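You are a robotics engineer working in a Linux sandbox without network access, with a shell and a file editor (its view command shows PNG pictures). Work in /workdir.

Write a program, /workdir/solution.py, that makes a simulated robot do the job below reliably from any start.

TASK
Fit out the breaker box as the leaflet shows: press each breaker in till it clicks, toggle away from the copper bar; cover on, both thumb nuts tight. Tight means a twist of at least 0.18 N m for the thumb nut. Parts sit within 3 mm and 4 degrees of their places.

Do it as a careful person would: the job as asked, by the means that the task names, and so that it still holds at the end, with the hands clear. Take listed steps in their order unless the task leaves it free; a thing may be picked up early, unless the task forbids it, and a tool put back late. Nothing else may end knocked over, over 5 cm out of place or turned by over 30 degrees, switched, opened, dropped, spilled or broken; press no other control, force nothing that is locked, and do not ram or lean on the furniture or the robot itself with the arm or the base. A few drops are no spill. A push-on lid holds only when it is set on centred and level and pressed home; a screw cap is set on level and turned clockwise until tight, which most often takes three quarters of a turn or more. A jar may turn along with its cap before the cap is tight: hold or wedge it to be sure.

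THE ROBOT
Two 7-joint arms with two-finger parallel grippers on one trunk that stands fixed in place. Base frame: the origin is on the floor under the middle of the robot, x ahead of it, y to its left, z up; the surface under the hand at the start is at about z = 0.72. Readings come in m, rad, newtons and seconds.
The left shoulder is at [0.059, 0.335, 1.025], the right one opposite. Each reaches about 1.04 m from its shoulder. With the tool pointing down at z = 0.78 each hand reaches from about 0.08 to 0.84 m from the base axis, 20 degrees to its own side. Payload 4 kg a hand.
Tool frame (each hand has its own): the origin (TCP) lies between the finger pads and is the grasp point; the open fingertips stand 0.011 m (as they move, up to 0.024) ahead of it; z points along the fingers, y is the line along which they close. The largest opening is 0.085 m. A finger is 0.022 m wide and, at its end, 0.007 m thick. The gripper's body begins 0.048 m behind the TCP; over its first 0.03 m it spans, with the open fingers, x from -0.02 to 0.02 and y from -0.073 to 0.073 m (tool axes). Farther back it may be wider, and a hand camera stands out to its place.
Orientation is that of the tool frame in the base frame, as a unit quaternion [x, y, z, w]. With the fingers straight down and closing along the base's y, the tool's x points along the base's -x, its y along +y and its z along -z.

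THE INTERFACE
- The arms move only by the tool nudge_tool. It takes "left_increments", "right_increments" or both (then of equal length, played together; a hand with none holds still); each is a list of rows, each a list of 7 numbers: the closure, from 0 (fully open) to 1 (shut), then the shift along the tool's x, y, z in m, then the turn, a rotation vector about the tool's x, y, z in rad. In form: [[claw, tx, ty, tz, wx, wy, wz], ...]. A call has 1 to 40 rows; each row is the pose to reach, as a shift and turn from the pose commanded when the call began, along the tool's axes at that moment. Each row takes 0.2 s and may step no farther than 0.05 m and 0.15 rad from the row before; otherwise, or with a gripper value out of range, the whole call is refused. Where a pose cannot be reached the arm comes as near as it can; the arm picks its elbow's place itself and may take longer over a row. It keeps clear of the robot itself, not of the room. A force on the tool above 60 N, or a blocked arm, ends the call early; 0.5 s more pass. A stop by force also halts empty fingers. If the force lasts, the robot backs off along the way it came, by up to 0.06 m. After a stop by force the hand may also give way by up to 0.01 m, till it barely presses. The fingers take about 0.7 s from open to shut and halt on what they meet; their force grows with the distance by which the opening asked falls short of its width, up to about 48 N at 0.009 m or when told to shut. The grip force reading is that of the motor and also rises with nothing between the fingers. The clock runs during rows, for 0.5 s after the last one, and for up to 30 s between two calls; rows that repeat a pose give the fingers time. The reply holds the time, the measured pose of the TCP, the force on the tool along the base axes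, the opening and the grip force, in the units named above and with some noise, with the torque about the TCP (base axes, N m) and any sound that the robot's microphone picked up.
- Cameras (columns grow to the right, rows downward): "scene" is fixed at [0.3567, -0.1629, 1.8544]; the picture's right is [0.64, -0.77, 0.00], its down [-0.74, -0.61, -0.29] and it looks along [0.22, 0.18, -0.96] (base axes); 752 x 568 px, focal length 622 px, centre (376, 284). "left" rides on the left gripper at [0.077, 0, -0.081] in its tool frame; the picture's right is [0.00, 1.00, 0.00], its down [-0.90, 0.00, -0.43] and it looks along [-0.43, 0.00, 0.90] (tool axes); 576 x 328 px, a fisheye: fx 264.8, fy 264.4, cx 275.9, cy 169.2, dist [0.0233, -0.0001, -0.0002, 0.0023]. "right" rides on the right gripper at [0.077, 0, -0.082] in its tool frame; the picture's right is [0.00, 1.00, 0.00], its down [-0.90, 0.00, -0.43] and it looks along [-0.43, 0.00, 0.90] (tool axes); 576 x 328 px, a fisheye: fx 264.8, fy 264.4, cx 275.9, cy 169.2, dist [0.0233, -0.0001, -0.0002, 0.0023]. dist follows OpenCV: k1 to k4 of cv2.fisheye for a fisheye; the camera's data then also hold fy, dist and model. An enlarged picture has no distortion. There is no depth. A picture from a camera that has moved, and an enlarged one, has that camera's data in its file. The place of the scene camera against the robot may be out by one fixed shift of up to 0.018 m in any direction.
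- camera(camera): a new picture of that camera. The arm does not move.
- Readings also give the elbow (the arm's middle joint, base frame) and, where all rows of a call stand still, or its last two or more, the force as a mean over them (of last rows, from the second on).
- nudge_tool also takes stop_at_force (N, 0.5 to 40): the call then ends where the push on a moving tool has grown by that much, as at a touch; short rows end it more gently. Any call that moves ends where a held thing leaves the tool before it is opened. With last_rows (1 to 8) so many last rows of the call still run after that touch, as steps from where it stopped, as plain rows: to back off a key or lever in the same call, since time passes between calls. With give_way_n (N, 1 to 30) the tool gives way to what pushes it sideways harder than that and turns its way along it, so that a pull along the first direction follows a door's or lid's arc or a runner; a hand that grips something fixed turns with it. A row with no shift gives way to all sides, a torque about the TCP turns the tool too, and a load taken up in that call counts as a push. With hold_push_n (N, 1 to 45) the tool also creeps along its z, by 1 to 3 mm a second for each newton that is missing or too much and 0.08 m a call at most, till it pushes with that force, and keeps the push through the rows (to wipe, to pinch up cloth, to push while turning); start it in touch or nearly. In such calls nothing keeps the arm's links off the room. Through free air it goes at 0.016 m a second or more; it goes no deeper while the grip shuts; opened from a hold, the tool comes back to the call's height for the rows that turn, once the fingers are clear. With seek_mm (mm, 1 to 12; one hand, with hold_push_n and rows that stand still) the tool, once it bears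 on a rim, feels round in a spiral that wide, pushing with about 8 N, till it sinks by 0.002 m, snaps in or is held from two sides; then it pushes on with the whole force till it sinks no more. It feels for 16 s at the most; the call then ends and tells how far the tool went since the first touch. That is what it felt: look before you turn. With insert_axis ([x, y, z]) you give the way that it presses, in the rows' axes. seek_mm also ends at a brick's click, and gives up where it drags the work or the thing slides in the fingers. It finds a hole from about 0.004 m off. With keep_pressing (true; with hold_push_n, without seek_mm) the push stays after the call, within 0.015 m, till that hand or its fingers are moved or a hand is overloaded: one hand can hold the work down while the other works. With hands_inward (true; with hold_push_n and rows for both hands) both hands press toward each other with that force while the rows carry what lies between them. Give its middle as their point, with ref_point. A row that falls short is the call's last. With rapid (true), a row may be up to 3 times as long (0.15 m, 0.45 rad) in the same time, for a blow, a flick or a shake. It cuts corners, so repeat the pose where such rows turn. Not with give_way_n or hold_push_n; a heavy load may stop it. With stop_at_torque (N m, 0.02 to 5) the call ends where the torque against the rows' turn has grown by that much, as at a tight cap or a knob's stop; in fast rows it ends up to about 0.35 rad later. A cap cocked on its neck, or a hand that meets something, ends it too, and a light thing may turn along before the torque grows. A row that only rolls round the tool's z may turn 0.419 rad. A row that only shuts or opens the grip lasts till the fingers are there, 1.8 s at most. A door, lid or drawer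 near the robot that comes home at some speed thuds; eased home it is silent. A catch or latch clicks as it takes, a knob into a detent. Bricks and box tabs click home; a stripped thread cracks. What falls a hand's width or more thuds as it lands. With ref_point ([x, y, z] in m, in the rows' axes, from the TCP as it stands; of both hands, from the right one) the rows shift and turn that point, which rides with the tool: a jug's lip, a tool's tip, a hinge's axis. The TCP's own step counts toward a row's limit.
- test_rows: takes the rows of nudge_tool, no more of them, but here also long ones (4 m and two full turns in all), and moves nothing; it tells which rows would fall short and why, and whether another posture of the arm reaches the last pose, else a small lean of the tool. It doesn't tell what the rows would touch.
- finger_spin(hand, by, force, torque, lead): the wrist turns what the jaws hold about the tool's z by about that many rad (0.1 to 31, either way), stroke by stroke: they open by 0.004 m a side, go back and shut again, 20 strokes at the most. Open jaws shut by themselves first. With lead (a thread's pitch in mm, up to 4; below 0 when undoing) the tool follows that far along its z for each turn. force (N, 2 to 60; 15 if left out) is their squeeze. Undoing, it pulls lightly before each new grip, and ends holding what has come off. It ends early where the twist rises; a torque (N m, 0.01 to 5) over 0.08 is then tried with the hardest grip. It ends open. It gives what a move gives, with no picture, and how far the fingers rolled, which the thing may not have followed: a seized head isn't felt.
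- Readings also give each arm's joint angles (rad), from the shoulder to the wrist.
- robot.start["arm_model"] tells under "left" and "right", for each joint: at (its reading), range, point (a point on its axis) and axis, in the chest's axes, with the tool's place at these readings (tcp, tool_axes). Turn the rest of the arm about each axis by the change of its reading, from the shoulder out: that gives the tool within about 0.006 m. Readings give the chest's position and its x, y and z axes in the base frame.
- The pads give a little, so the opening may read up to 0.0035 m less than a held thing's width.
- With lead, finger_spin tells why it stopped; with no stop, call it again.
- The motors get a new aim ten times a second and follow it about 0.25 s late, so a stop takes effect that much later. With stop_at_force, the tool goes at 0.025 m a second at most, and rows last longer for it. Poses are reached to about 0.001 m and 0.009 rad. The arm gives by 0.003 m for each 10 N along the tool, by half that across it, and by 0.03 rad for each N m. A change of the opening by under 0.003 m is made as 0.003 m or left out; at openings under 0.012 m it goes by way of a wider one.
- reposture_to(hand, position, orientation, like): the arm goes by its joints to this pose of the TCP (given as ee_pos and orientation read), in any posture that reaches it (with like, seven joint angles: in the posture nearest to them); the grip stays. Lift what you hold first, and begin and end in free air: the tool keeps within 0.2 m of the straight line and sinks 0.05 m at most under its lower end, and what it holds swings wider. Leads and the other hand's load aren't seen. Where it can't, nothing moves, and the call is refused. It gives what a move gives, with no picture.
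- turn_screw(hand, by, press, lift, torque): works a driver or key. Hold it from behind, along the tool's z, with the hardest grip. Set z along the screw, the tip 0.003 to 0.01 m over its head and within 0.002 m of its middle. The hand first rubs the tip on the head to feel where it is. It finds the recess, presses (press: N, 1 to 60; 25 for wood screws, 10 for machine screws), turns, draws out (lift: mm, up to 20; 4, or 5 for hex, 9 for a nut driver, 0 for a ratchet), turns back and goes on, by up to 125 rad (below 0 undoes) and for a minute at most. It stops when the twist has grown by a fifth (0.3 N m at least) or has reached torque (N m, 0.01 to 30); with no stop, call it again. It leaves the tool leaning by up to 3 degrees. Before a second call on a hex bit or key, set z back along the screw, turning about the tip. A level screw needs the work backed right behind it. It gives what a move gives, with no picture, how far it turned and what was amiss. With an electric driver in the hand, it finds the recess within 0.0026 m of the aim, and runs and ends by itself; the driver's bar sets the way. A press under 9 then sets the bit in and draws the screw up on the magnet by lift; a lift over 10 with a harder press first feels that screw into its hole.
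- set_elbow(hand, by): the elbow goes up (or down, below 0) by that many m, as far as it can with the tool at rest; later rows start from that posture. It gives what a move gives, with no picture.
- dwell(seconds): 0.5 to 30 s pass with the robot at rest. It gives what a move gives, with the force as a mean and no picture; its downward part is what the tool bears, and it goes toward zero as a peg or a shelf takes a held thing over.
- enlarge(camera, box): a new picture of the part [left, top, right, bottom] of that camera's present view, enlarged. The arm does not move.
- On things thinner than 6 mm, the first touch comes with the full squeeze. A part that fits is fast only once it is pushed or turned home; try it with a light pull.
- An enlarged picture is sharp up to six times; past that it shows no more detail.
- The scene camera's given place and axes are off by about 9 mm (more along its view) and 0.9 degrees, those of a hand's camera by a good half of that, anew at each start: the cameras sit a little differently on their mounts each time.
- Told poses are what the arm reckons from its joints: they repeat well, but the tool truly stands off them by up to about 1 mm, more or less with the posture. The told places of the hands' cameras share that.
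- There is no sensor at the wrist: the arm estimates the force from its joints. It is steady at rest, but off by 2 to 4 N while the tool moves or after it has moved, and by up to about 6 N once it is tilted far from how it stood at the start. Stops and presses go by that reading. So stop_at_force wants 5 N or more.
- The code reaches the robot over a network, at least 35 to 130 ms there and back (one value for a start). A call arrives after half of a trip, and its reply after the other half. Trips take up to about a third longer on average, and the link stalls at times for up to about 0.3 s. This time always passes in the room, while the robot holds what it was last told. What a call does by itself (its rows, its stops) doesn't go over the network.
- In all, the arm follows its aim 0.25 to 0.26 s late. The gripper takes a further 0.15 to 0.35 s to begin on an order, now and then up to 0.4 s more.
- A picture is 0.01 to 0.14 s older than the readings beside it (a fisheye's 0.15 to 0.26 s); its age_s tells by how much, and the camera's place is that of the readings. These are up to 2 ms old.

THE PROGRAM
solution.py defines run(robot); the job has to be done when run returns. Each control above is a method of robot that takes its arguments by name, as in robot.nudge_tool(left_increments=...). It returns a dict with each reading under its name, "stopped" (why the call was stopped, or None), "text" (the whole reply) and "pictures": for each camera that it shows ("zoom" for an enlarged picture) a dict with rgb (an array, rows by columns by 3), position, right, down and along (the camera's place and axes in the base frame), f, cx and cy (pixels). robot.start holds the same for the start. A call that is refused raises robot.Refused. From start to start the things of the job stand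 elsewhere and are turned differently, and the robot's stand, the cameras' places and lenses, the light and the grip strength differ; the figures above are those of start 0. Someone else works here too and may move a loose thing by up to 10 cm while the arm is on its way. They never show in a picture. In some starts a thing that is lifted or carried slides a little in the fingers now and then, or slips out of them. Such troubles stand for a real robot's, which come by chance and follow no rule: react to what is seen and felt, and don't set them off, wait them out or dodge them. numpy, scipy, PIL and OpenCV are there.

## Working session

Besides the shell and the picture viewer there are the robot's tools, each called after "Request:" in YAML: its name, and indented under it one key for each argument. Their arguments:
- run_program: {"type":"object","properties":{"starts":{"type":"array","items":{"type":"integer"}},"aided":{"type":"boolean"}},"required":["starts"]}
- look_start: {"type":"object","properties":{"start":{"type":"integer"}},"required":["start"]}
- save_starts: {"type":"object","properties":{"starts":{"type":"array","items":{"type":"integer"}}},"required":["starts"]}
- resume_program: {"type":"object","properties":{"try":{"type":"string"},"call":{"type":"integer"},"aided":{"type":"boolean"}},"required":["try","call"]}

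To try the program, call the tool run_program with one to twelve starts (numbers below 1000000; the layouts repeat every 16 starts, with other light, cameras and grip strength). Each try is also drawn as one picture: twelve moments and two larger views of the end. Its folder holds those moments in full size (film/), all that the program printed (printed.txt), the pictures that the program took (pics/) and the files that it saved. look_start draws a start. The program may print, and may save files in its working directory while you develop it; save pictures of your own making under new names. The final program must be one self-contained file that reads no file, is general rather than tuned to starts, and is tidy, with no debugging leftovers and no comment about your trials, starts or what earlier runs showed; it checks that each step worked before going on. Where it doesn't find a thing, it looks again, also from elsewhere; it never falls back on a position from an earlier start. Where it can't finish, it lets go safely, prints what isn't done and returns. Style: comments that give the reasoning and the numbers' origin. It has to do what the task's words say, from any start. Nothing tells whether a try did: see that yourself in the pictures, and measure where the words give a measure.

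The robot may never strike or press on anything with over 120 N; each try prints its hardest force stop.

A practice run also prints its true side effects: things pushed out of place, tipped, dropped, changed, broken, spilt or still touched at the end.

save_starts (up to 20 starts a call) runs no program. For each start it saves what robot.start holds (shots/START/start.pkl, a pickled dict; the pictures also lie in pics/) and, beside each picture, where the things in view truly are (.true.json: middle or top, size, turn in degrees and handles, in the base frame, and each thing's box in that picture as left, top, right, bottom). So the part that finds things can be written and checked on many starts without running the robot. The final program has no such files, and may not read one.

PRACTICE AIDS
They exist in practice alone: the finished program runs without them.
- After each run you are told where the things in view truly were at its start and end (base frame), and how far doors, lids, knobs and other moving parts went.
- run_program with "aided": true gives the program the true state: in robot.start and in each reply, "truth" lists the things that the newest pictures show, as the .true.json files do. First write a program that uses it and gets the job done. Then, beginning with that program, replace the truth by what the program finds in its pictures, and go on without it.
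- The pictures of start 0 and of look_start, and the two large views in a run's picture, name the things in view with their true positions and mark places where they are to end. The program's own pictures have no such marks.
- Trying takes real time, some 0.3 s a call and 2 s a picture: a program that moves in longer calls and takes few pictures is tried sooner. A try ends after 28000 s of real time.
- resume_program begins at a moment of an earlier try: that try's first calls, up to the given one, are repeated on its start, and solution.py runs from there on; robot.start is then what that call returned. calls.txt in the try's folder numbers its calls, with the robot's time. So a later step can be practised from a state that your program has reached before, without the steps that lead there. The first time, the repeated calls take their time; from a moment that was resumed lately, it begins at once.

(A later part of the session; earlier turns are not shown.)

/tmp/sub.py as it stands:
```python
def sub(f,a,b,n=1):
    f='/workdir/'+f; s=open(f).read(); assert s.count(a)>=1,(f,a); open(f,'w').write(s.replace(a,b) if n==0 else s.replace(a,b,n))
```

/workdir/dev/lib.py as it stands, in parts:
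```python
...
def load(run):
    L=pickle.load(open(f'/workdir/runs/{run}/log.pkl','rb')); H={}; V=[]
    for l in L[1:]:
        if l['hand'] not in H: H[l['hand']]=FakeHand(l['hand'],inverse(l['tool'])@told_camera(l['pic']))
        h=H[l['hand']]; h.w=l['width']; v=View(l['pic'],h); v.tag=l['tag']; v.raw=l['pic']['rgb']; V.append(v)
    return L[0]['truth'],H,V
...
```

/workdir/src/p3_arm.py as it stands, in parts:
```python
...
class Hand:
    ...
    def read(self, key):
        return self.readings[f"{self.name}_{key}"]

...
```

```bash
cd /workdir && cat src/p2_vision.py; ls runs/042_start910003/pics | wc -l
```

```text
# ---------------------------------------------------------------------------- seeing

def told_camera(picture):
    axes = np.array([picture["right"], picture["down"], picture["along"]]).T
    return pose(picture["position"], Rotation.from_matrix(axes).as_matrix())


class View:
    """A hand camera's picture, with the way from points to its pixels and back."""

    # Brightness, red against blue, green against both. Colour counts for more than
    # brightness, as a shadow's edge has none.
    CHANNELS = np.float32([[1 / 3, 1 / 3, 1 / 3], [0.9, 0, -0.9], [-0.5, 1, -0.5]])

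    def __init__(self, picture, hand):
        self.hand, self.told = hand, told_camera(picture)
        self.tool = self.told @ inverse(hand.lens)
        self.focal = np.array([picture["f"], picture.get("fy", picture["f"])])
        self.centre = np.array([picture["cx"], picture["cy"]]) - 0.5
        self.distortion = picture.get("dist")
        self.rgb = cv2.GaussianBlur(np.float32(picture["rgb"]), (0, 0), 0.7)
        self.size = np.array(self.rgb.shape[1::-1])
        self.gripper = gripper_shape(round(hand.read("grip_width") / MM))
        self.tints = {}

    @cached_property
    def unblocked(self):
        """The pixels that show the room, and neither the hand nor the picture's rim."""
        grid = np.stack(np.meshgrid(*(np.linspace(0, n - 1, n // 4) for n in self.size)), axis=-1)
        free = self.shows(self.camera[:3, 3] + 0.3 * self.rays(grid.reshape(-1, 2)))
        free = np.uint8(free.reshape(grid.shape[:2]))
        return cv2.resize(free, self.size, interpolation=cv2.INTER_NEAREST) > 0

    @property
    def camera(self):
        return self.told @ self.hand.mount

    def bend(self, angle):
        return angle * np.polyval(np.r_[self.distortion[::-1], 1], angle ** 2)

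    def pixels(self, local):
        """Pixels of points in the camera's frame."""
        across, depth = local[..., :2], local[..., 2:]
        if self.distortion is None:
            return across / np.maximum(depth, 1e-4) * self.focal + self.centre
        angle = np.arctan2(np.linalg.norm(across, axis=-1, keepdims=True), depth)
        return unit(across) * self.bend(angle) * self.focal + self.centre

    def project(self, points):
        return self.pixels(apply(inverse(self.camera), points))

    def rays(self, pixels):
        across = (np.asarray(pixels) - self.centre) / self.focal
        radius = np.linalg.norm(across, axis=-1, keepdims=True)
        if self.distortion is None:
            angle = np.arctan(radius)
        else:
            table = np.linspace(0, 1.5, 200)
            angle = np.interp(radius, self.bend(table), table)
        return np.concatenate([unit(across) * np.sin(angle), np.cos(angle)], -1) @ self.camera[:3, :3].T

    def framed(self, points):
        """Whether the points lie in the picture; the fisheye's ends 60 degrees off its axis."""
        local = apply(inverse(self.camera), points)
        pixels = self.pixels(local)
        return (np.all((pixels > 3) & (pixels < self.size - 4), axis=-1)
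                & (unit(local)[..., 2] > 0.52))

    def shows(self, points, others=()):
        """Whether the points lie in the picture and behind neither the hand nor a thing."""
        eye, seen = self.camera[:3, 3], self.framed(points)
        for shape, place, margin in [(self.gripper, self.tool, 1.0 * MM),
                                     *((thing.shape, thing.pose, 0.0) for thing in others)]:
            back = inverse(place)
            seen[seen] = ~shape.hides(apply(back, eye), apply(back, points[seen]), margin)
        return seen

    def sample(self, image, pixels):
        flat = np.float32(pixels).reshape(len(pixels), -1, 2)
        values = cv2.remap(image, flat, None, cv2.INTER_LINEAR, borderMode=cv2.BORDER_REPLICATE)
        return values.reshape(pixels.shape[:-1] + image.shape[2:])

    def visible_edges(self, shape, place, others):
        """The indices of the shape's edge samples that this view should show."""
        eye = apply(inverse(place), self.camera[:3, 3])
        sight = unit(eye - shape.points)
        first, second = (np.sum(normal * sight, axis=1) for normal in shape.normals)
        sharp = np.sum(shape.normals[0] * shape.normals[1], axis=1) < 0.6
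        # A crease shows if a face beside it does, a round surface only at its outline.
        shown = (first * second <= 0) | (sharp & (np.minimum(first, second) > 0.15))
        shown &= np.abs(np.sum(shape.tangents * sight, axis=1)) < 0.95
        index = np.flatnonzero(shown)
        index = index[~shape.hides(eye, shape.points[index])]
        points = apply(place, shape.points[index])
        return index[self.framed(points) if others is None else self.shows(points, others)]

    def match(self, shape, place, index, reach):
        """Looks across each edge sample, as far as reach, for the picture's own edge.

        Gives the samples in the camera's frame, the direction looked in, the distance
        found along it, that distance's standard error, how clear the edge is (0 to 1),
        and how surely it should show: one with the thing itself behind it often doesn't.
        """
        relative = inverse(self.camera) @ place
        local = apply(relative, shape.points[index])
        tangents = shape.tangents[index] @ relative[:3, :3].T
        across = unit(np.cross(tangents, local))
        pixels = self.pixels(local)
        along = unit(self.pixels(local + 1e-4 * tangents) - pixels)
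        normal = along[:, ::-1] * [1, -1]
        scale = np.sum((self.pixels(local + 1e-4 * across) - pixels) * normal, axis=1) / 1e-4
        normal, scale = normal * np.sign(scale)[:, None], np.abs(scale)
        span = np.maximum(reach * scale, 2.0)
        stride = np.maximum(span / 14, 0.75)[:, None]
        offsets = np.arange(-16, 17) * stride
        grid = (pixels[:, None, None] + offsets[:, :, None, None] * normal[:, None, None]
                + np.array([-1.5, 0, 1.5])[:, None] * along[:, None, None])
        profile = self.sample(self.rgb, grid).mean(axis=2) @ self.CHANNELS.T
        change = profile[:, 2:] - profile[:, :-2]
        strength = np.linalg.norm(change, axis=2)
        middle, left, right = strength[:, 1:-1], strength[:, :-2], strength[:, 2:]
        # Contrast is taken against the local brightness, so black on dark grey counts too.
        contrast = middle / (profile[:, 2:-2, 0] + 40)
        clear = np.clip((contrast - 0.025) / 0.1, 0, None) ** 0.5
        nearness = np.exp(-0.7 * (offsets[:, 2:-2] / span[:, None]) ** 2)
        merit = clear * nearness * ((middle >= left) & (middle > right)
                                    & (np.abs(offsets[:, 2:-2]) <= span[:, None]))
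        best = np.arange(len(index)), merit.argmax(axis=1)
        fraction = 0.5 * (right - left)[best] / np.maximum((2 * middle - left - right)[best], 1e-3)
        found = offsets[:, 2:-2][best] + np.clip(fraction, -0.5, 0.5) * stride[:, 0]
        # Half a pixel, and 0.3 mm for the model and for the arm's own reckoning.
        error = np.hypot(0.5 / scale, 0.3 * MM)
        eye = apply(inverse(place), self.camera[:3, 3])
        inner = shape.hides(eye, 2 * shape.points[index] - eye)
        return (local, across, found / scale, error, np.minimum(clear[best], 1) * (merit[best] > 0),
                np.where(inner, 0.3, 1.0))


def robust_step(table, reach, stiffness, total):
    """One round of least squares, which lets go of edges that don't go with the rest.

    Each row of the table holds an edge sample's derivatives, then what match found.
    Gives the step, and the share of the samples that bear it out.
    """
    jacobian, (distance, error, clear, due) = table[:, :-4], table[:, -4:].T
    step = np.zeros(len(total))
    for softness in (0.9, 0.45, 0.3, 0.3):
        excess = (distance - jacobian @ step) / np.maximum(1.5 * error, softness * reach)
        # Samples along one edge share their errors, so each counts for a fifth.
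        weighted = jacobian.T * clear / (5 * error ** 2 * (1 + excess ** 2) ** 2)
        step = np.linalg.solve(weighted @ jacobian + stiffness, weighted @ distance - stiffness @ total)
    return step, np.average(clear * (np.abs(distance - jacobian @ step) < 2 * error), weights=due)


def moved(place, step, pivot):
    """A pose shifted, and turned about a point of its own, along the base's axes."""
    centre = shift(*apply(place, pivot))
    return centre @ from_vector(step) @ inverse(centre) @ place


def fit(shape, place, views, leeway, reaches, others=(), axes=np.eye(3)):
    """Moves a shape till its edges lie on those in the views.

    leeway: how far (one sigma) it may lie off the given place, along and about the
    axes. reaches: how far to look for the edges, round by round, in mm.
    Gives the pose and the share of the visible edges that the pictures bear out.
    """
    frame = np.kron(np.eye(2), axes)
    stiffness, total, support = frame @ np.diag(1 / np.square(leeway)) @ frame.T, np.zeros(6), 0.0
    for reach in np.array(reaches) * MM:
        shown = [(view, view.visible_edges(shape, place, others)) for view in views]
        shown = [(view, index) for view, index in shown if len(index) >= 8]
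        if not shown:
            return place, 0.0
        parts = []
        for view, index in shown:
            local, across, *rest = view.match(shape, place, index, reach)
            lever = apply(view.camera, local) - apply(place, shape.middle)
            across = across @ view.camera[:3, :3].T
            parts.append(np.column_stack([across, np.cross(lever, across), *rest]))
        step, support = robust_step(np.vstack(parts), reach, stiffness, total)
        place, total = moved(place, step, shape.middle), total + step
    return place, support


def calibrate(hand, views, box, reaches, leeway):
    """Fits how the camera sits on its mount, and with it the box's pose.

    The pads fix the camera's place. The box, level and seen from several sides, fixes
    its turn. The mount is off by some 5 mm and 0.5 degrees.
    """
    stiffness = np.diag(1 / np.square(np.r_[[6 * MM] * 3, [0.6 * DEG] * 3, leeway]))
    total = np.zeros(6)
    for reach in np.array(reaches) * MM:
        parts = []
        for view, on_box in product(views, (False, True) if box is not None else (False,)):
            shape, place = (BOX, box) if on_box else (PADS, view.tool)
            index = view.visible_edges(shape, place, () if on_box else None)
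            if len(index) >= 8:
                local, across, *rest = view.match(shape, place, index, reach)
                way = across @ view.camera[:3, :3].T * on_box
                lever = apply(view.camera, local) - apply(place, shape.middle)
                parts.append(np.column_stack([-across, -np.cross(local, across),
                                              way, np.cross(lever, way), *rest]))
        if not parts:
            return box, 0.0
        table = np.vstack(parts)
        step, support = robust_step(table, reach, stiffness, np.r_[to_vector(hand.mount), total])
        hand.mount, total = hand.mount @ from_vector(step[:6]), total + step[6:]
        if box is not None:
            box = moved(box, step[6:], BOX.middle)
    return box, support
1306
```

View /workdir/runs/042_start910003/film.png

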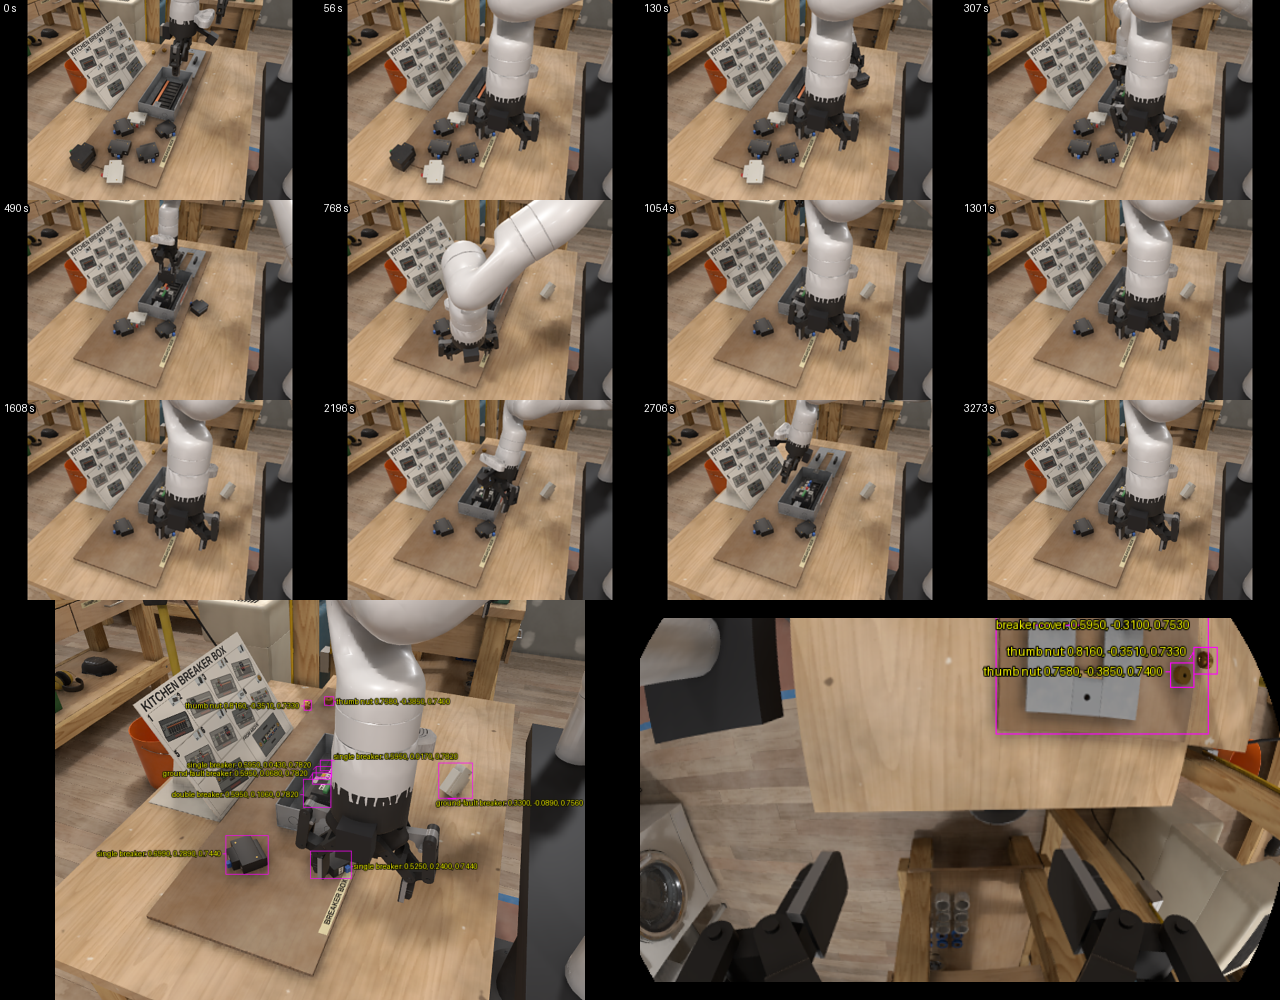

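```bash
cd /workdir && python3 - <<'E'
import glob, json, cv2, numpy as np, os
P=np.array([0.33,-0.089,0.756]); ims=[]; n=0
fs=sorted(glob.glob('runs/042_start910003/pics/*zoom.json'),key=lambda f:int(os.path.basename(f).split('_')[0]))
calls={int(l.split()[0]):float(l.split()[1]) for l in open('runs/042_start910003/calls.txt') if l[0].isdigit()}
print(len(fs), fs[-1])
for f in fs:
    k=int(os.path.basename(f).split('_')[0])
    if k<280: continue
    c=json.load(open(f)); d=P-c['position']; z=d@c['along']
    u,v=d@c['right']/z*c['f']+c['cx'],d@c['down']/z*c['f']+c['cy']
    if z>0 and 0<u<2*c['cx'] and 0<v<2*c['cy']:
        n+=1
        if len(ims)<18:
            im=cv2.imread(f[:-5]+'.png'); r=int(c['f']*0.08/z)
            cr=cv2.getRectSubPix(im,(2*r,2*r),(float(u),float(v))); cr=cv2.resize(cr,(250,250),interpolation=cv2.INTER_CUBIC)
            cv2.putText(cr,f'{k} {np.linalg.norm(d):.2f}',(5,20),0,0.6,(0,0,255),2); ims.append(cr)
print(n)
while len(ims)%6: ims.append(ims[0]*0)
cv2.imwrite('/tmp/m.png',np.vstack([np.hstack(ims[i:i+6]) for i in range(0,len(ims),6)]))
E
```

```text
650 runs/042_start910003/pics/1699_zoom.json
110
```

View /tmp/m.png

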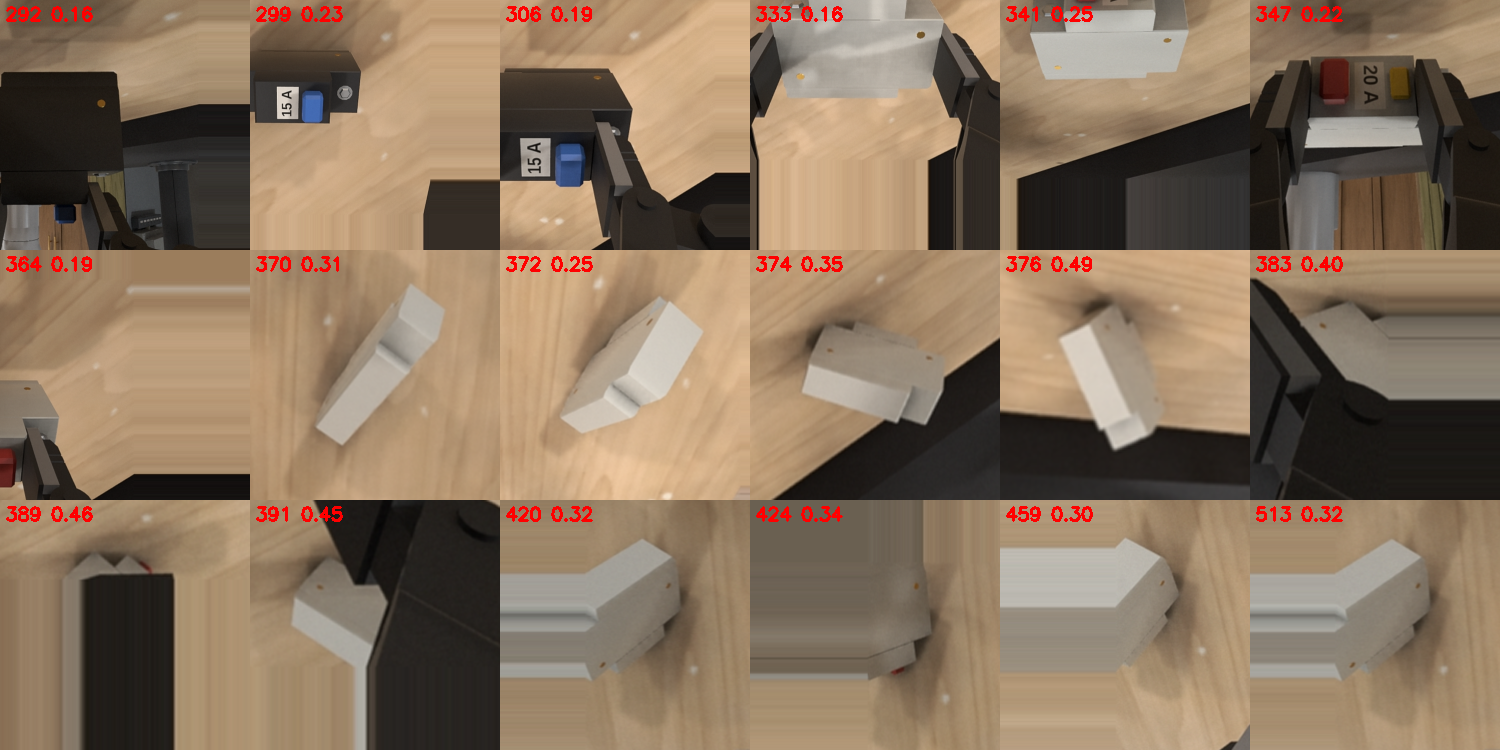

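```bash
cd /workdir && cat src/p4_plan.py
```

```text
# ---------------------------------------------------------------------------- planning

class Terrain:
    """The heights of all that stands on the table, in cells of 2 mm; of what reaches down below a level, if given."""

    CELL, CORNER, SIZE = 2 * MM, np.array([0.1, -0.9]), (550, 900)
    MARGINS = (1, 3, 6)                    # cells by which the things are taken to be wider

    def __init__(self, things, table, below=np.inf):
        self.heights = np.full(self.SIZE, table, np.float32)
        for thing in things:
            for hull in thing.shape.hulls:
                corners = self.cells(apply(thing.pose, hull.points))
                area = tuple(slice(along.min(), along.max() + 1) for along in corners)
                ground = np.moveaxis(np.mgrid[area], 0, -1) * self.CELL + self.CORNER
                planes = hull.equations @ inverse(thing.pose)
                rise = np.where(np.abs(planes[:, 2]) < 1e-6, 1e-6, planes[:, 2])
                levels = -(ground @ planes[:, :2].T + planes[:, 3]) / rise
                top, bottom = levels[..., rise > 0].min(axis=-1), levels[..., rise < 0].max(axis=-1)
                self.heights[area] = np.maximum(self.heights[area], np.where(bottom <= np.minimum(top, below), top, 0))
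        self.widened = [cv2.dilate(self.heights, cv2.getStructuringElement(cv2.MORPH_ELLIPSE, (2 * m + 1,) * 2))
                        for m in self.MARGINS]

    def cells(self, points):
        index = np.rint((points[..., :2] - self.CORNER) / self.CELL).astype(np.int32)
        return tuple(np.clip(index[..., k], 0, self.SIZE[k] - 1) for k in (0, 1))

    def headroom(self, poses, points):
        """For each margin and pose, how far the lowest of the points stays over the terrain."""
        result = np.empty((len(self.MARGINS), len(poses)))
        for k, place in enumerate(poses):
            world = apply(place, points)
            cells = self.cells(world)
            result[:, k] = [np.min(world[:, 2] - heights[cells]) for heights in self.widened]
        return result


@lru_cache(maxsize=None)
def hand_points(*openings):
    """Points all over the hand, at each of these openings in mm."""
    return np.vstack([gripper_shape(round(opening)).skin for opening in openings] + [WRIST.skin])


class Grasp:
    """A way to hold a thing: its fingertips' middle in mm, their direction, and the closing axis."""

    def __init__(self, tip, forward, closing, width, cost, play=7.0, final=False):
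        forward, closing = np.array(forward, float), np.array(closing, float)
        self.tool = pose(np.array(tip) * MM - fingertip(width * MM) * forward,
                         np.array([np.cross(closing, forward), closing, forward]).T)
        self.width, self.opening = width, min(width + 2 * play, OPEN / MM)
        self.cost, self.final = cost, final


def leaning(angle, toward):
    """The way that fingers point which come from above, but lean toward a level direction."""
    return -np.sin(angle * DEG) * np.array(toward) - np.cos(angle * DEG) * np.array([0, 0, 1])


def breaker_grasps(slots):
    """A pad is 22 mm wide, and its corners stay 2.5 mm off the shoulders and off the table."""
    half, grasps = slots * PITCH / 2, []
    for flip in (1, -1):
        along = (0, flip, 0)
        # Only the nose, taken straight from above, leaves room for the neighbours in the box.
        grasps += [Grasp((0, 0, SHOULDER + 2), (0, 0, -1), along, 40, 0.0, final=True)]
        for side in (1, -1):
            for angle in (35, 45, 55, 70, 90, 110, 125):
                sin, cos = np.sin(angle * DEG), abs(np.cos(angle * DEG))
                x = side * max(2.5 - half + 11 * cos, -9 * sin)
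                forward = leaning(angle, (side, 0, 0))
                grasps += [Grasp((x, 0, 30 + 8 * forward[2]), forward, along, 74, 0.3)]
                if angle <= 90:
                    grasps += [Grasp((x, 0, SHOULDER + 2.5 + 11 * sin), forward, along, 40, 0.5)]
            # From a shoulder to the base or the notch, where both of its ends are blocked.
            for (end, low), lean in product(((-34, 0.0), (35, 8.5)), (-25, 0, 25)):
                sin, cos = np.sin(lean * DEG), np.cos(lean * DEG)
                if lean * end >= 0:
                    grasps += [Grasp((side * max(2.5 - half + 11 * abs(sin), -9), end, (SHOULDER + low) / 2),
                                     (-side * cos, -sin, 0), (0, 0, flip), SHOULDER - low, 1.5)]
        # Across its thickness, for one that stands on an end or on its head.
        for angle in range(-135, 181, 45):
            forward = leaning(angle, (0, 1, 0))
            grasps += [Grasp((0, 0, 32) - 2 * forward, forward, (flip, 0, 0), 2 * half, 1.0)]
    return grasps


def nut_grasps():
    """Across the knurled disc, which lies 5 to 17 mm over the hub's end; on its side, also by its faces."""
    grasps = [Grasp((0, 0, NUT_TOP / 2) + 2.5 * forward, forward, (0, 0, sign), NUT_TOP, 1.0)
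              for angle, sign in product(np.arange(-45, 46, 15) * DEG, (1, -1))
              for forward in [np.array([-np.cos(angle), np.sin(angle), 0])]]
    for yaw in np.arange(12) * 30 * DEG:
        toward, closing = np.array([np.cos(yaw), np.sin(yaw), 0]), (-np.sin(yaw), np.cos(yaw), 0)
        grasps += [Grasp((0, 0, 7.5), (0, 0, -1), closing, 26, 0.0, final=True)]
        for angle, sign in product((20, 35, 45, 55, 70, 90, 110, 125, 135, 145, 160), (1, -1)):
            sin = np.sin(angle * DEG)
            clear = max(7.5, 2.5 + 11 * sin)
            height = clear if angle < 60 else 11 if angle < 120 else NUT_TOP - clear
            grasps += [Grasp((0, 0, height) - 4 * sin * toward, leaning(angle, toward),
                             sign * np.array(closing), 26, 0.5 + 0.5 * (angle > 120))]
    return grasps


@lru_cache(maxsize=None)
def odd_grasps(shape):
    """For a breaker in a tight spot: wherever the pads meet opposite faces of its case on 70 mm2 (six points)."""
    grasps, case = [], shape.skin[:, 2] < (NOSE_TOP + 0.5) * MM
    for axes, angle in product((np.roll(np.eye(3), k, axis=0) for k in range(3)), np.arange(24) * 15 * DEG):
        axes = turn(y=angle)[:3, :3] @ axes                    # across the pads, closing, forward
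        x, y, z = axes @ shape.skin.T / MM
        for across, reach in product(np.arange(x.min(), x.max(), 6), (6, 10, 15, 22, 30)):
            aside = np.abs(x - across)
            tip = z[aside < 12.5].min() + reach
            between_pads = y[(aside < 12.5) & (z < tip + 1.5)]
            faces = between_pads.min(), between_pads.max()
            covered = case & (aside < 10) & (z < tip - 1)
            first, second = (np.c_[x, z][covered & (np.abs(y - face) < 1.2)] for face in faces)
            opposite = np.any(np.linalg.norm(first[:, None] - second, axis=2) < 2.6, axis=1).sum()
            if opposite >= 6 and np.ptp(faces) < 78 and z[aside < 22].min() > tip - 52:    # short of the palm
                grasps += [Grasp((across, np.mean(faces), tip) @ axes, axes[2], flip * axes[1],
                                 round(np.ptp(faces)), 16 / opposite, play=4.0) for flip in (1, -1)]
    return grasps


GRASPS = {kind: breaker_grasps(kind.slots) for kind in ROW}
GRASPS[NUT_KIND] = nut_grasps()
GRASPS[COVER_KIND] = [Grasp((0, side * HANDLE_Y, PLATE + 3), (0, 0, -1), (0, flip, 0), 12, 0.0, 10, True)
                      for side, flip in product((1, -1), repeat=2)]

ENTRY = shift(z=-25 * MM)                  # the last stretch to a grasp runs along the fingers
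HOVER = shift(z=55 * MM)                   # and the one before it straight down


def grasp_costs(hands, terrain, tools, points, free=False):
    """What it costs each hand to come to each tool pose; infinite where it can't.

    With free, the room at these poses is known to be enough and isn't checked.
    """
    costs = np.full((len(hands), len(tools)), np.inf)
    index = np.flatnonzero(tools[:, 2, 2] < -np.cos(63 * DEG))
    crowding = np.zeros(len(tools))
    for stage in () if free else (np.eye(4), shift(z=-12 * MM), ENTRY):
        room = terrain.headroom(tools[index] @ stage, points)
        tight = (room[1] < 0.5 * MM) * 1.5 + (room[2] < 0) * 0.4 + (room[0] < 1.5 * MM) * 0.5
        crowding[index] = np.maximum(crowding[index], tight)
        index = index[room[0] > 0.3 * MM]
    if len(index):
        for k, hand in enumerate(hands):
            low = hand.kinematics.solve(tools[index])[1]
            high = hand.kinematics.solve(HOVER @ tools[index] @ ENTRY)[1]
            costs[k, index] = np.maximum(low, high) + crowding[index]
    return costs


def cost_table(hands, grasps, terrain, places, goal=False):
    """What it costs to hold a thing at these places, by hand, grasp and place."""
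    costs = np.full((len(hands), len(grasps), len(places)), np.inf)
    for size in {(grasp.width, grasp.opening) for grasp in grasps if len(places)}:
        group = [k for k, grasp in enumerate(grasps)
                 if (grasp.width, grasp.opening) == size and (grasp.final or not goal)]
        if group:
            tools = np.concatenate([places @ grasps[k].tool for k in group])
            found = grasp_costs(hands, terrain, tools, hand_points(*size), goal)
            costs[:, group] = found.reshape(len(hands), len(group), len(places))
    return costs + np.array([grasp.cost for grasp in grasps])[:, None] / 2


class Plan:
    """The cheapest ways to get a thing to its goal, by way of resting places if need be.

    places[0] is the goal. value[p] is what it costs to go on from place p, and
    onward[h, g] what it costs once hand h holds the thing by grasp g.
    """

    REGRASP = 4.0                          # the cost of setting a thing down and taking it anew

    def __init__(self, hands, terrain, kind, goal, rests):
        self.places = np.array([goal, *rests])
        costs = np.concatenate([cost_table(hands, GRASPS[kind], terrain, self.places[:1], goal=True),
                                cost_table(hands, GRASPS[kind], terrain, self.places[1:])], axis=2)
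        self.value = np.r_[0, np.full(len(rests), np.inf)]
        for _ in range(4):
            self.onward = np.min(costs + self.value, axis=2)
            self.value[1:] = self.REGRASP + np.min(costs + self.onward[:, :, None], axis=(0, 1))[1:]


def ways_to(hand, end):
    """Ways from the hand's pose to another, the plainest first."""
    def lean(tool):
        return turn(*swing((0, 0, -1), tool[:3, 2]))

    start = hand.commanded
    first, last = (heading(inverse(lean(tool)) @ tool @ FINGERS_DOWN) for tool in (start, end))
    least = (last - first + np.pi) % (2 * np.pi) - np.pi
    # Straight or bent toward the middle of the arm's reach, and either way round the upright.
    for bend, yaw in product((0, 0.5, 1), (least, least - np.copysign(2 * np.pi, least))):
        count = int(max(gap(start, end)[0] / 0.03, (abs(yaw) + gap(lean(start), lean(end))[1]) / 0.13)) + 1
        way = []
        for share in np.linspace(0, 1, count + 1):
            blend = (1 - share) * start + share * end
            blend[:2, 3] += bend * np.sin(np.pi * share) * ([0.48, 0.22 * hand.side] - blend[:2, 3])
            way.append(shift(*blend[:3, 3]) @ lean(blend) @ turn(z=first + share * yaw) @ FINGERS_DOWN)
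        yield np.array(way)
    # Else the way on which each joint turns evenly, as that stays within their ranges.
    first, last = hand.kinematics.solve([start, end])[0]
    first[6] += 2 * np.pi * np.round((hand.read("joint angles")[6] - first[6]) / (2 * np.pi))
    count = int(np.max(np.abs(last - first) / ([0.04] * 6 + [0.13]))) + 1
    yield np.array([start, *hand.kinematics.forward(np.linspace(first, last, count + 1))[0][1:]])


def lifted(way, terrain, points):
    """The way raised till it passes 25 mm over everything, with slopes of 1 in 1."""
    need = way[:, 2, 3] + np.maximum(25 * MM - terrain.headroom(way, points)[-1], 0)
    steps = np.arange(len(way))
    raised = way.copy()
    raised[:, 2, 3] = np.max(need - 0.025 * np.maximum(np.abs(steps - steps[:, None]) - 1, 0), axis=1)
    return raised


def can_follow(hand, way):
    """Whether the arm reaches all of a way, and its last joint gets round without meeting its end."""
    joints, costs = hand.kinematics.solve(way, any_roll=True)
    roll, now = np.unwrap(joints[:, 6]), hand.read("joint angles")[6]
    roll += 2 * np.pi * np.round((now - roll[0]) / (2 * np.pi))
    limit = max(JOINT_HIGH[6], abs(roll[0])) + 0.1
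    return (np.isfinite(costs[2:-2]).all() and np.abs(np.diff(roll)).max() < 1
            and np.abs(roll).max() < limit and abs(roll[-1]) < np.pi)
```

```bash
cd /workdir && ls dev && cat dev/drops3.py && cat dev/off.py && ls /tmp/sub.py && python3 - <<'E'
import sys, numpy as np
exec(open('/workdir/solution.py').read())
for kind in (DOUBLE,GROUND_FAULT,SINGLE):
    h=ConvexHull(kind.shape.corners); com=np.array([0,-0.5,31])*MM
    seen=set()
    for eq,s in zip(h.equations,h.simplices):
        p=com-(eq[:3]@com+eq[3])*eq[:3]; a,b,c=h.points[s]
        w=np.linalg.lstsq(np.c_[b-a,c-a],p-a,rcond=None)[0]
        if w.min()>=-1e-6 and w.sum()<=1+1e-6: seen.add((tuple(eq[:3].round(2).tolist()),round(float(np.degrees(np.arctan2(-eq[1],-eq[2])))),round(float(-(eq[:3]@kind.shape.middle+eq[3])*1e3),1)))
    print(kind.name,sorted(seen))
E
```

```text
after.py
base0.py
cases.py
collect.py
cover.py
drops.py
drops2.py
drops3.py
fall.py
falls1.pkl
falls2.pkl
hooks.py
lib.py
lib_head.txt
meas.py
mounts.pkl
off.py
rescue.py
# stress test: once fetched, the part is taken to given offsets from its seat and let go
_fetch0 = Job.fetch
def _fetch1(self, kind, seat, lift):
    hand = _fetch0(self, kind, seat, lift); todo = _S['drops'].get(len(self.steps))
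    if not todo: return hand
    x, y, z, yaw = todo.pop(0)
    try: self.move(hand, self.box.pose @ shift(x * MM, y * MM, z * MM) @ inverse(self.box.pose) @ hand.commanded @ turn(z=yaw * DEG))
    except Trouble: pass
    where = hand.load.middle if hand.load else None
    _say('DROP', kind.name, x, y, z, yaw, round(time.process_time()))
    hand.set_opening(OPEN); hand.load = None; _snap(self, 'dropped')
    raise Trouble(f'dropped on purpose {x} {y}', where)
Job.fetch = _fetch1
def _stress(robot, run, n, drops, steps):
    _S.update(drops=drops, limit=n + 900)
    job = _restore(robot, run, n)
    for _ in range(steps):
        if job.steps and job.insist(job.steps[0][1]): job.steps.pop(0)
    job.finish(); print('left', len(job.steps))
# offline: the whole dev build, without a robot
import os, pickle
os.chdir('/tmp')
_src=''.join(open(f'/workdir/src/{f}').read() for f in sorted(os.listdir('/workdir/src')) if f.endswith('.py'))+open('/workdir/dev/hooks.py').read()
exec(compile(_src,'sol','exec'))
class NoRobot:
    class Refused(Exception): pass
def offjob(run,n): return _restore(NoRobot(),run,n)
/tmp/sub.py
double breaker [((-1.0, -0.0, -0.0), 0, 24.8), ((0.0, -1.0, 0.0), 90, 37.0), ((-0.0, -0.76, -0.65), 49, 51.4), ((0.0, -0.72, 0.7), 134, 35.6), ((-0.0, -0.0, -1.0), 0, 37.2), ((0.0, 0.34, 0.94), -160, 32.8), ((-0.0, 0.63, 0.77), -141, 33.5), ((0.0, 1.0, -0.0), -90, 37.0), ((1.0, -0.0, -0.0), 0, 24.8)]
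ground-fault breaker [((-1.0, -0.0, -0.0), 0, 12.1), ((0.0, -1.0, 0.0), 90, 37.0), ((-0.0, -0.76, -0.65), 49, 51.4), ((0.0, -0.72, 0.7), 134, 35.6), ((-0.0, -0.0, -1.0), 0, 37.2), ((0.0, 0.26, 0.97), -165, 34.3), ((-0.0, 0.65, 0.76), -139, 34.1), ((0.0, 1.0, -0.0), -90, 37.0), ((1.0, -0.0, -0.0), 0, 12.1)]
single breaker [((-1.0, -0.0, -0.0), 0, 12.1), ((0.0, -1.0, 0.0), 90, 37.0), ((-0.0, -0.76, -0.65), 49, 51.4), ((0.0, -0.72, 0.7), 134, 35.6), ((-0.0, -0.0, -1.0), 0, 37.2), ((0.0, 0.34, 0.94), -160, 32.8), ((-0.0, 0.63, 0.77), -141, 33.5), ((0.0, 1.0, -0.0), -90, 37.0), ((1.0, -0.0, -0.0), 0, 12.1)]
```

```bash
cd /workdir && sed -n 335,385p runs/042_start910003/calls.txt | tr '\n' ';'; echo; ls runs/040_start67 runs/039_start52; grep SNAP runs/040_start67/log.txt | head -8
```

```text
335 720.2 s nudge_tool;336 720.3 s enlarge;337 725.0 s nudge_tool;338 728.2 s nudge_tool;339 733.4 s nudge_tool;340 733.5 s enlarge;341 740.5 s nudge_tool;342 740.6 s enlarge;343 742.7 s nudge_tool;344 742.8 s enlarge;345 744.8 s nudge_tool;346 744.9 s enlarge;347 747.0 s nudge_tool;348 747.0 s enlarge;349 751.9 s nudge_tool;350 756.1 s nudge_tool;351 756.2 s enlarge;352 758.3 s nudge_tool;353 758.3 s enlarge;354 760.4 s nudge_tool;355 760.5 s enlarge;356 762.8 s nudge_tool;357 762.8 s enlarge;358 767.8 s nudge_tool;359 767.8 s enlarge;360 770.7 s nudge_tool;361 770.8 s enlarge;362 774.0 s nudge_tool;363 774.1 s enlarge;364 776.8 s nudge_tool;365 776.8 s enlarge;366 779.7 s nudge_tool;367 779.8 s enlarge;368 782.4 s nudge_tool;369 782.5 s enlarge;370 785.5 s nudge_tool;371 785.6 s enlarge;372 788.5 s nudge_tool;373 788.5 s enlarge;374 793.2 s nudge_tool;375 796.8 s nudge_tool;376 796.9 s enlarge;377 799.5 s nudge_tool;378 799.6 s enlarge;379 802.7 s nudge_tool;380 802.7 s enlarge;381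 805.4 s nudge_tool;382 805.5 s enlarge;383 808.5 s nudge_tool;384 808.6 s enlarge;385 811.5 s nudge_tool;
runs/039_start52:
calls.txt
film
film.png
log.pkl
log.txt
printed.txt
snaps.pkl
solution.py

runs/040_start67:
calls.txt
film
film.png
log.pkl
log.txt
pics
printed.txt
snaps.pkl
solution.py
   57.6 SNAP 33 the double breaker in place 1
  173.9 SNAP 78 fetched
  192.5 SNAP 88 the ground-fault breaker in place 2
  274.1 SNAP 129 fetched
  290.7 SNAP 138 the single breaker in place 3
  354.5 SNAP 167 fetched
  373.3 SNAP 177 the single breaker in place 4
  432.0 SNAP 203 fetched
```

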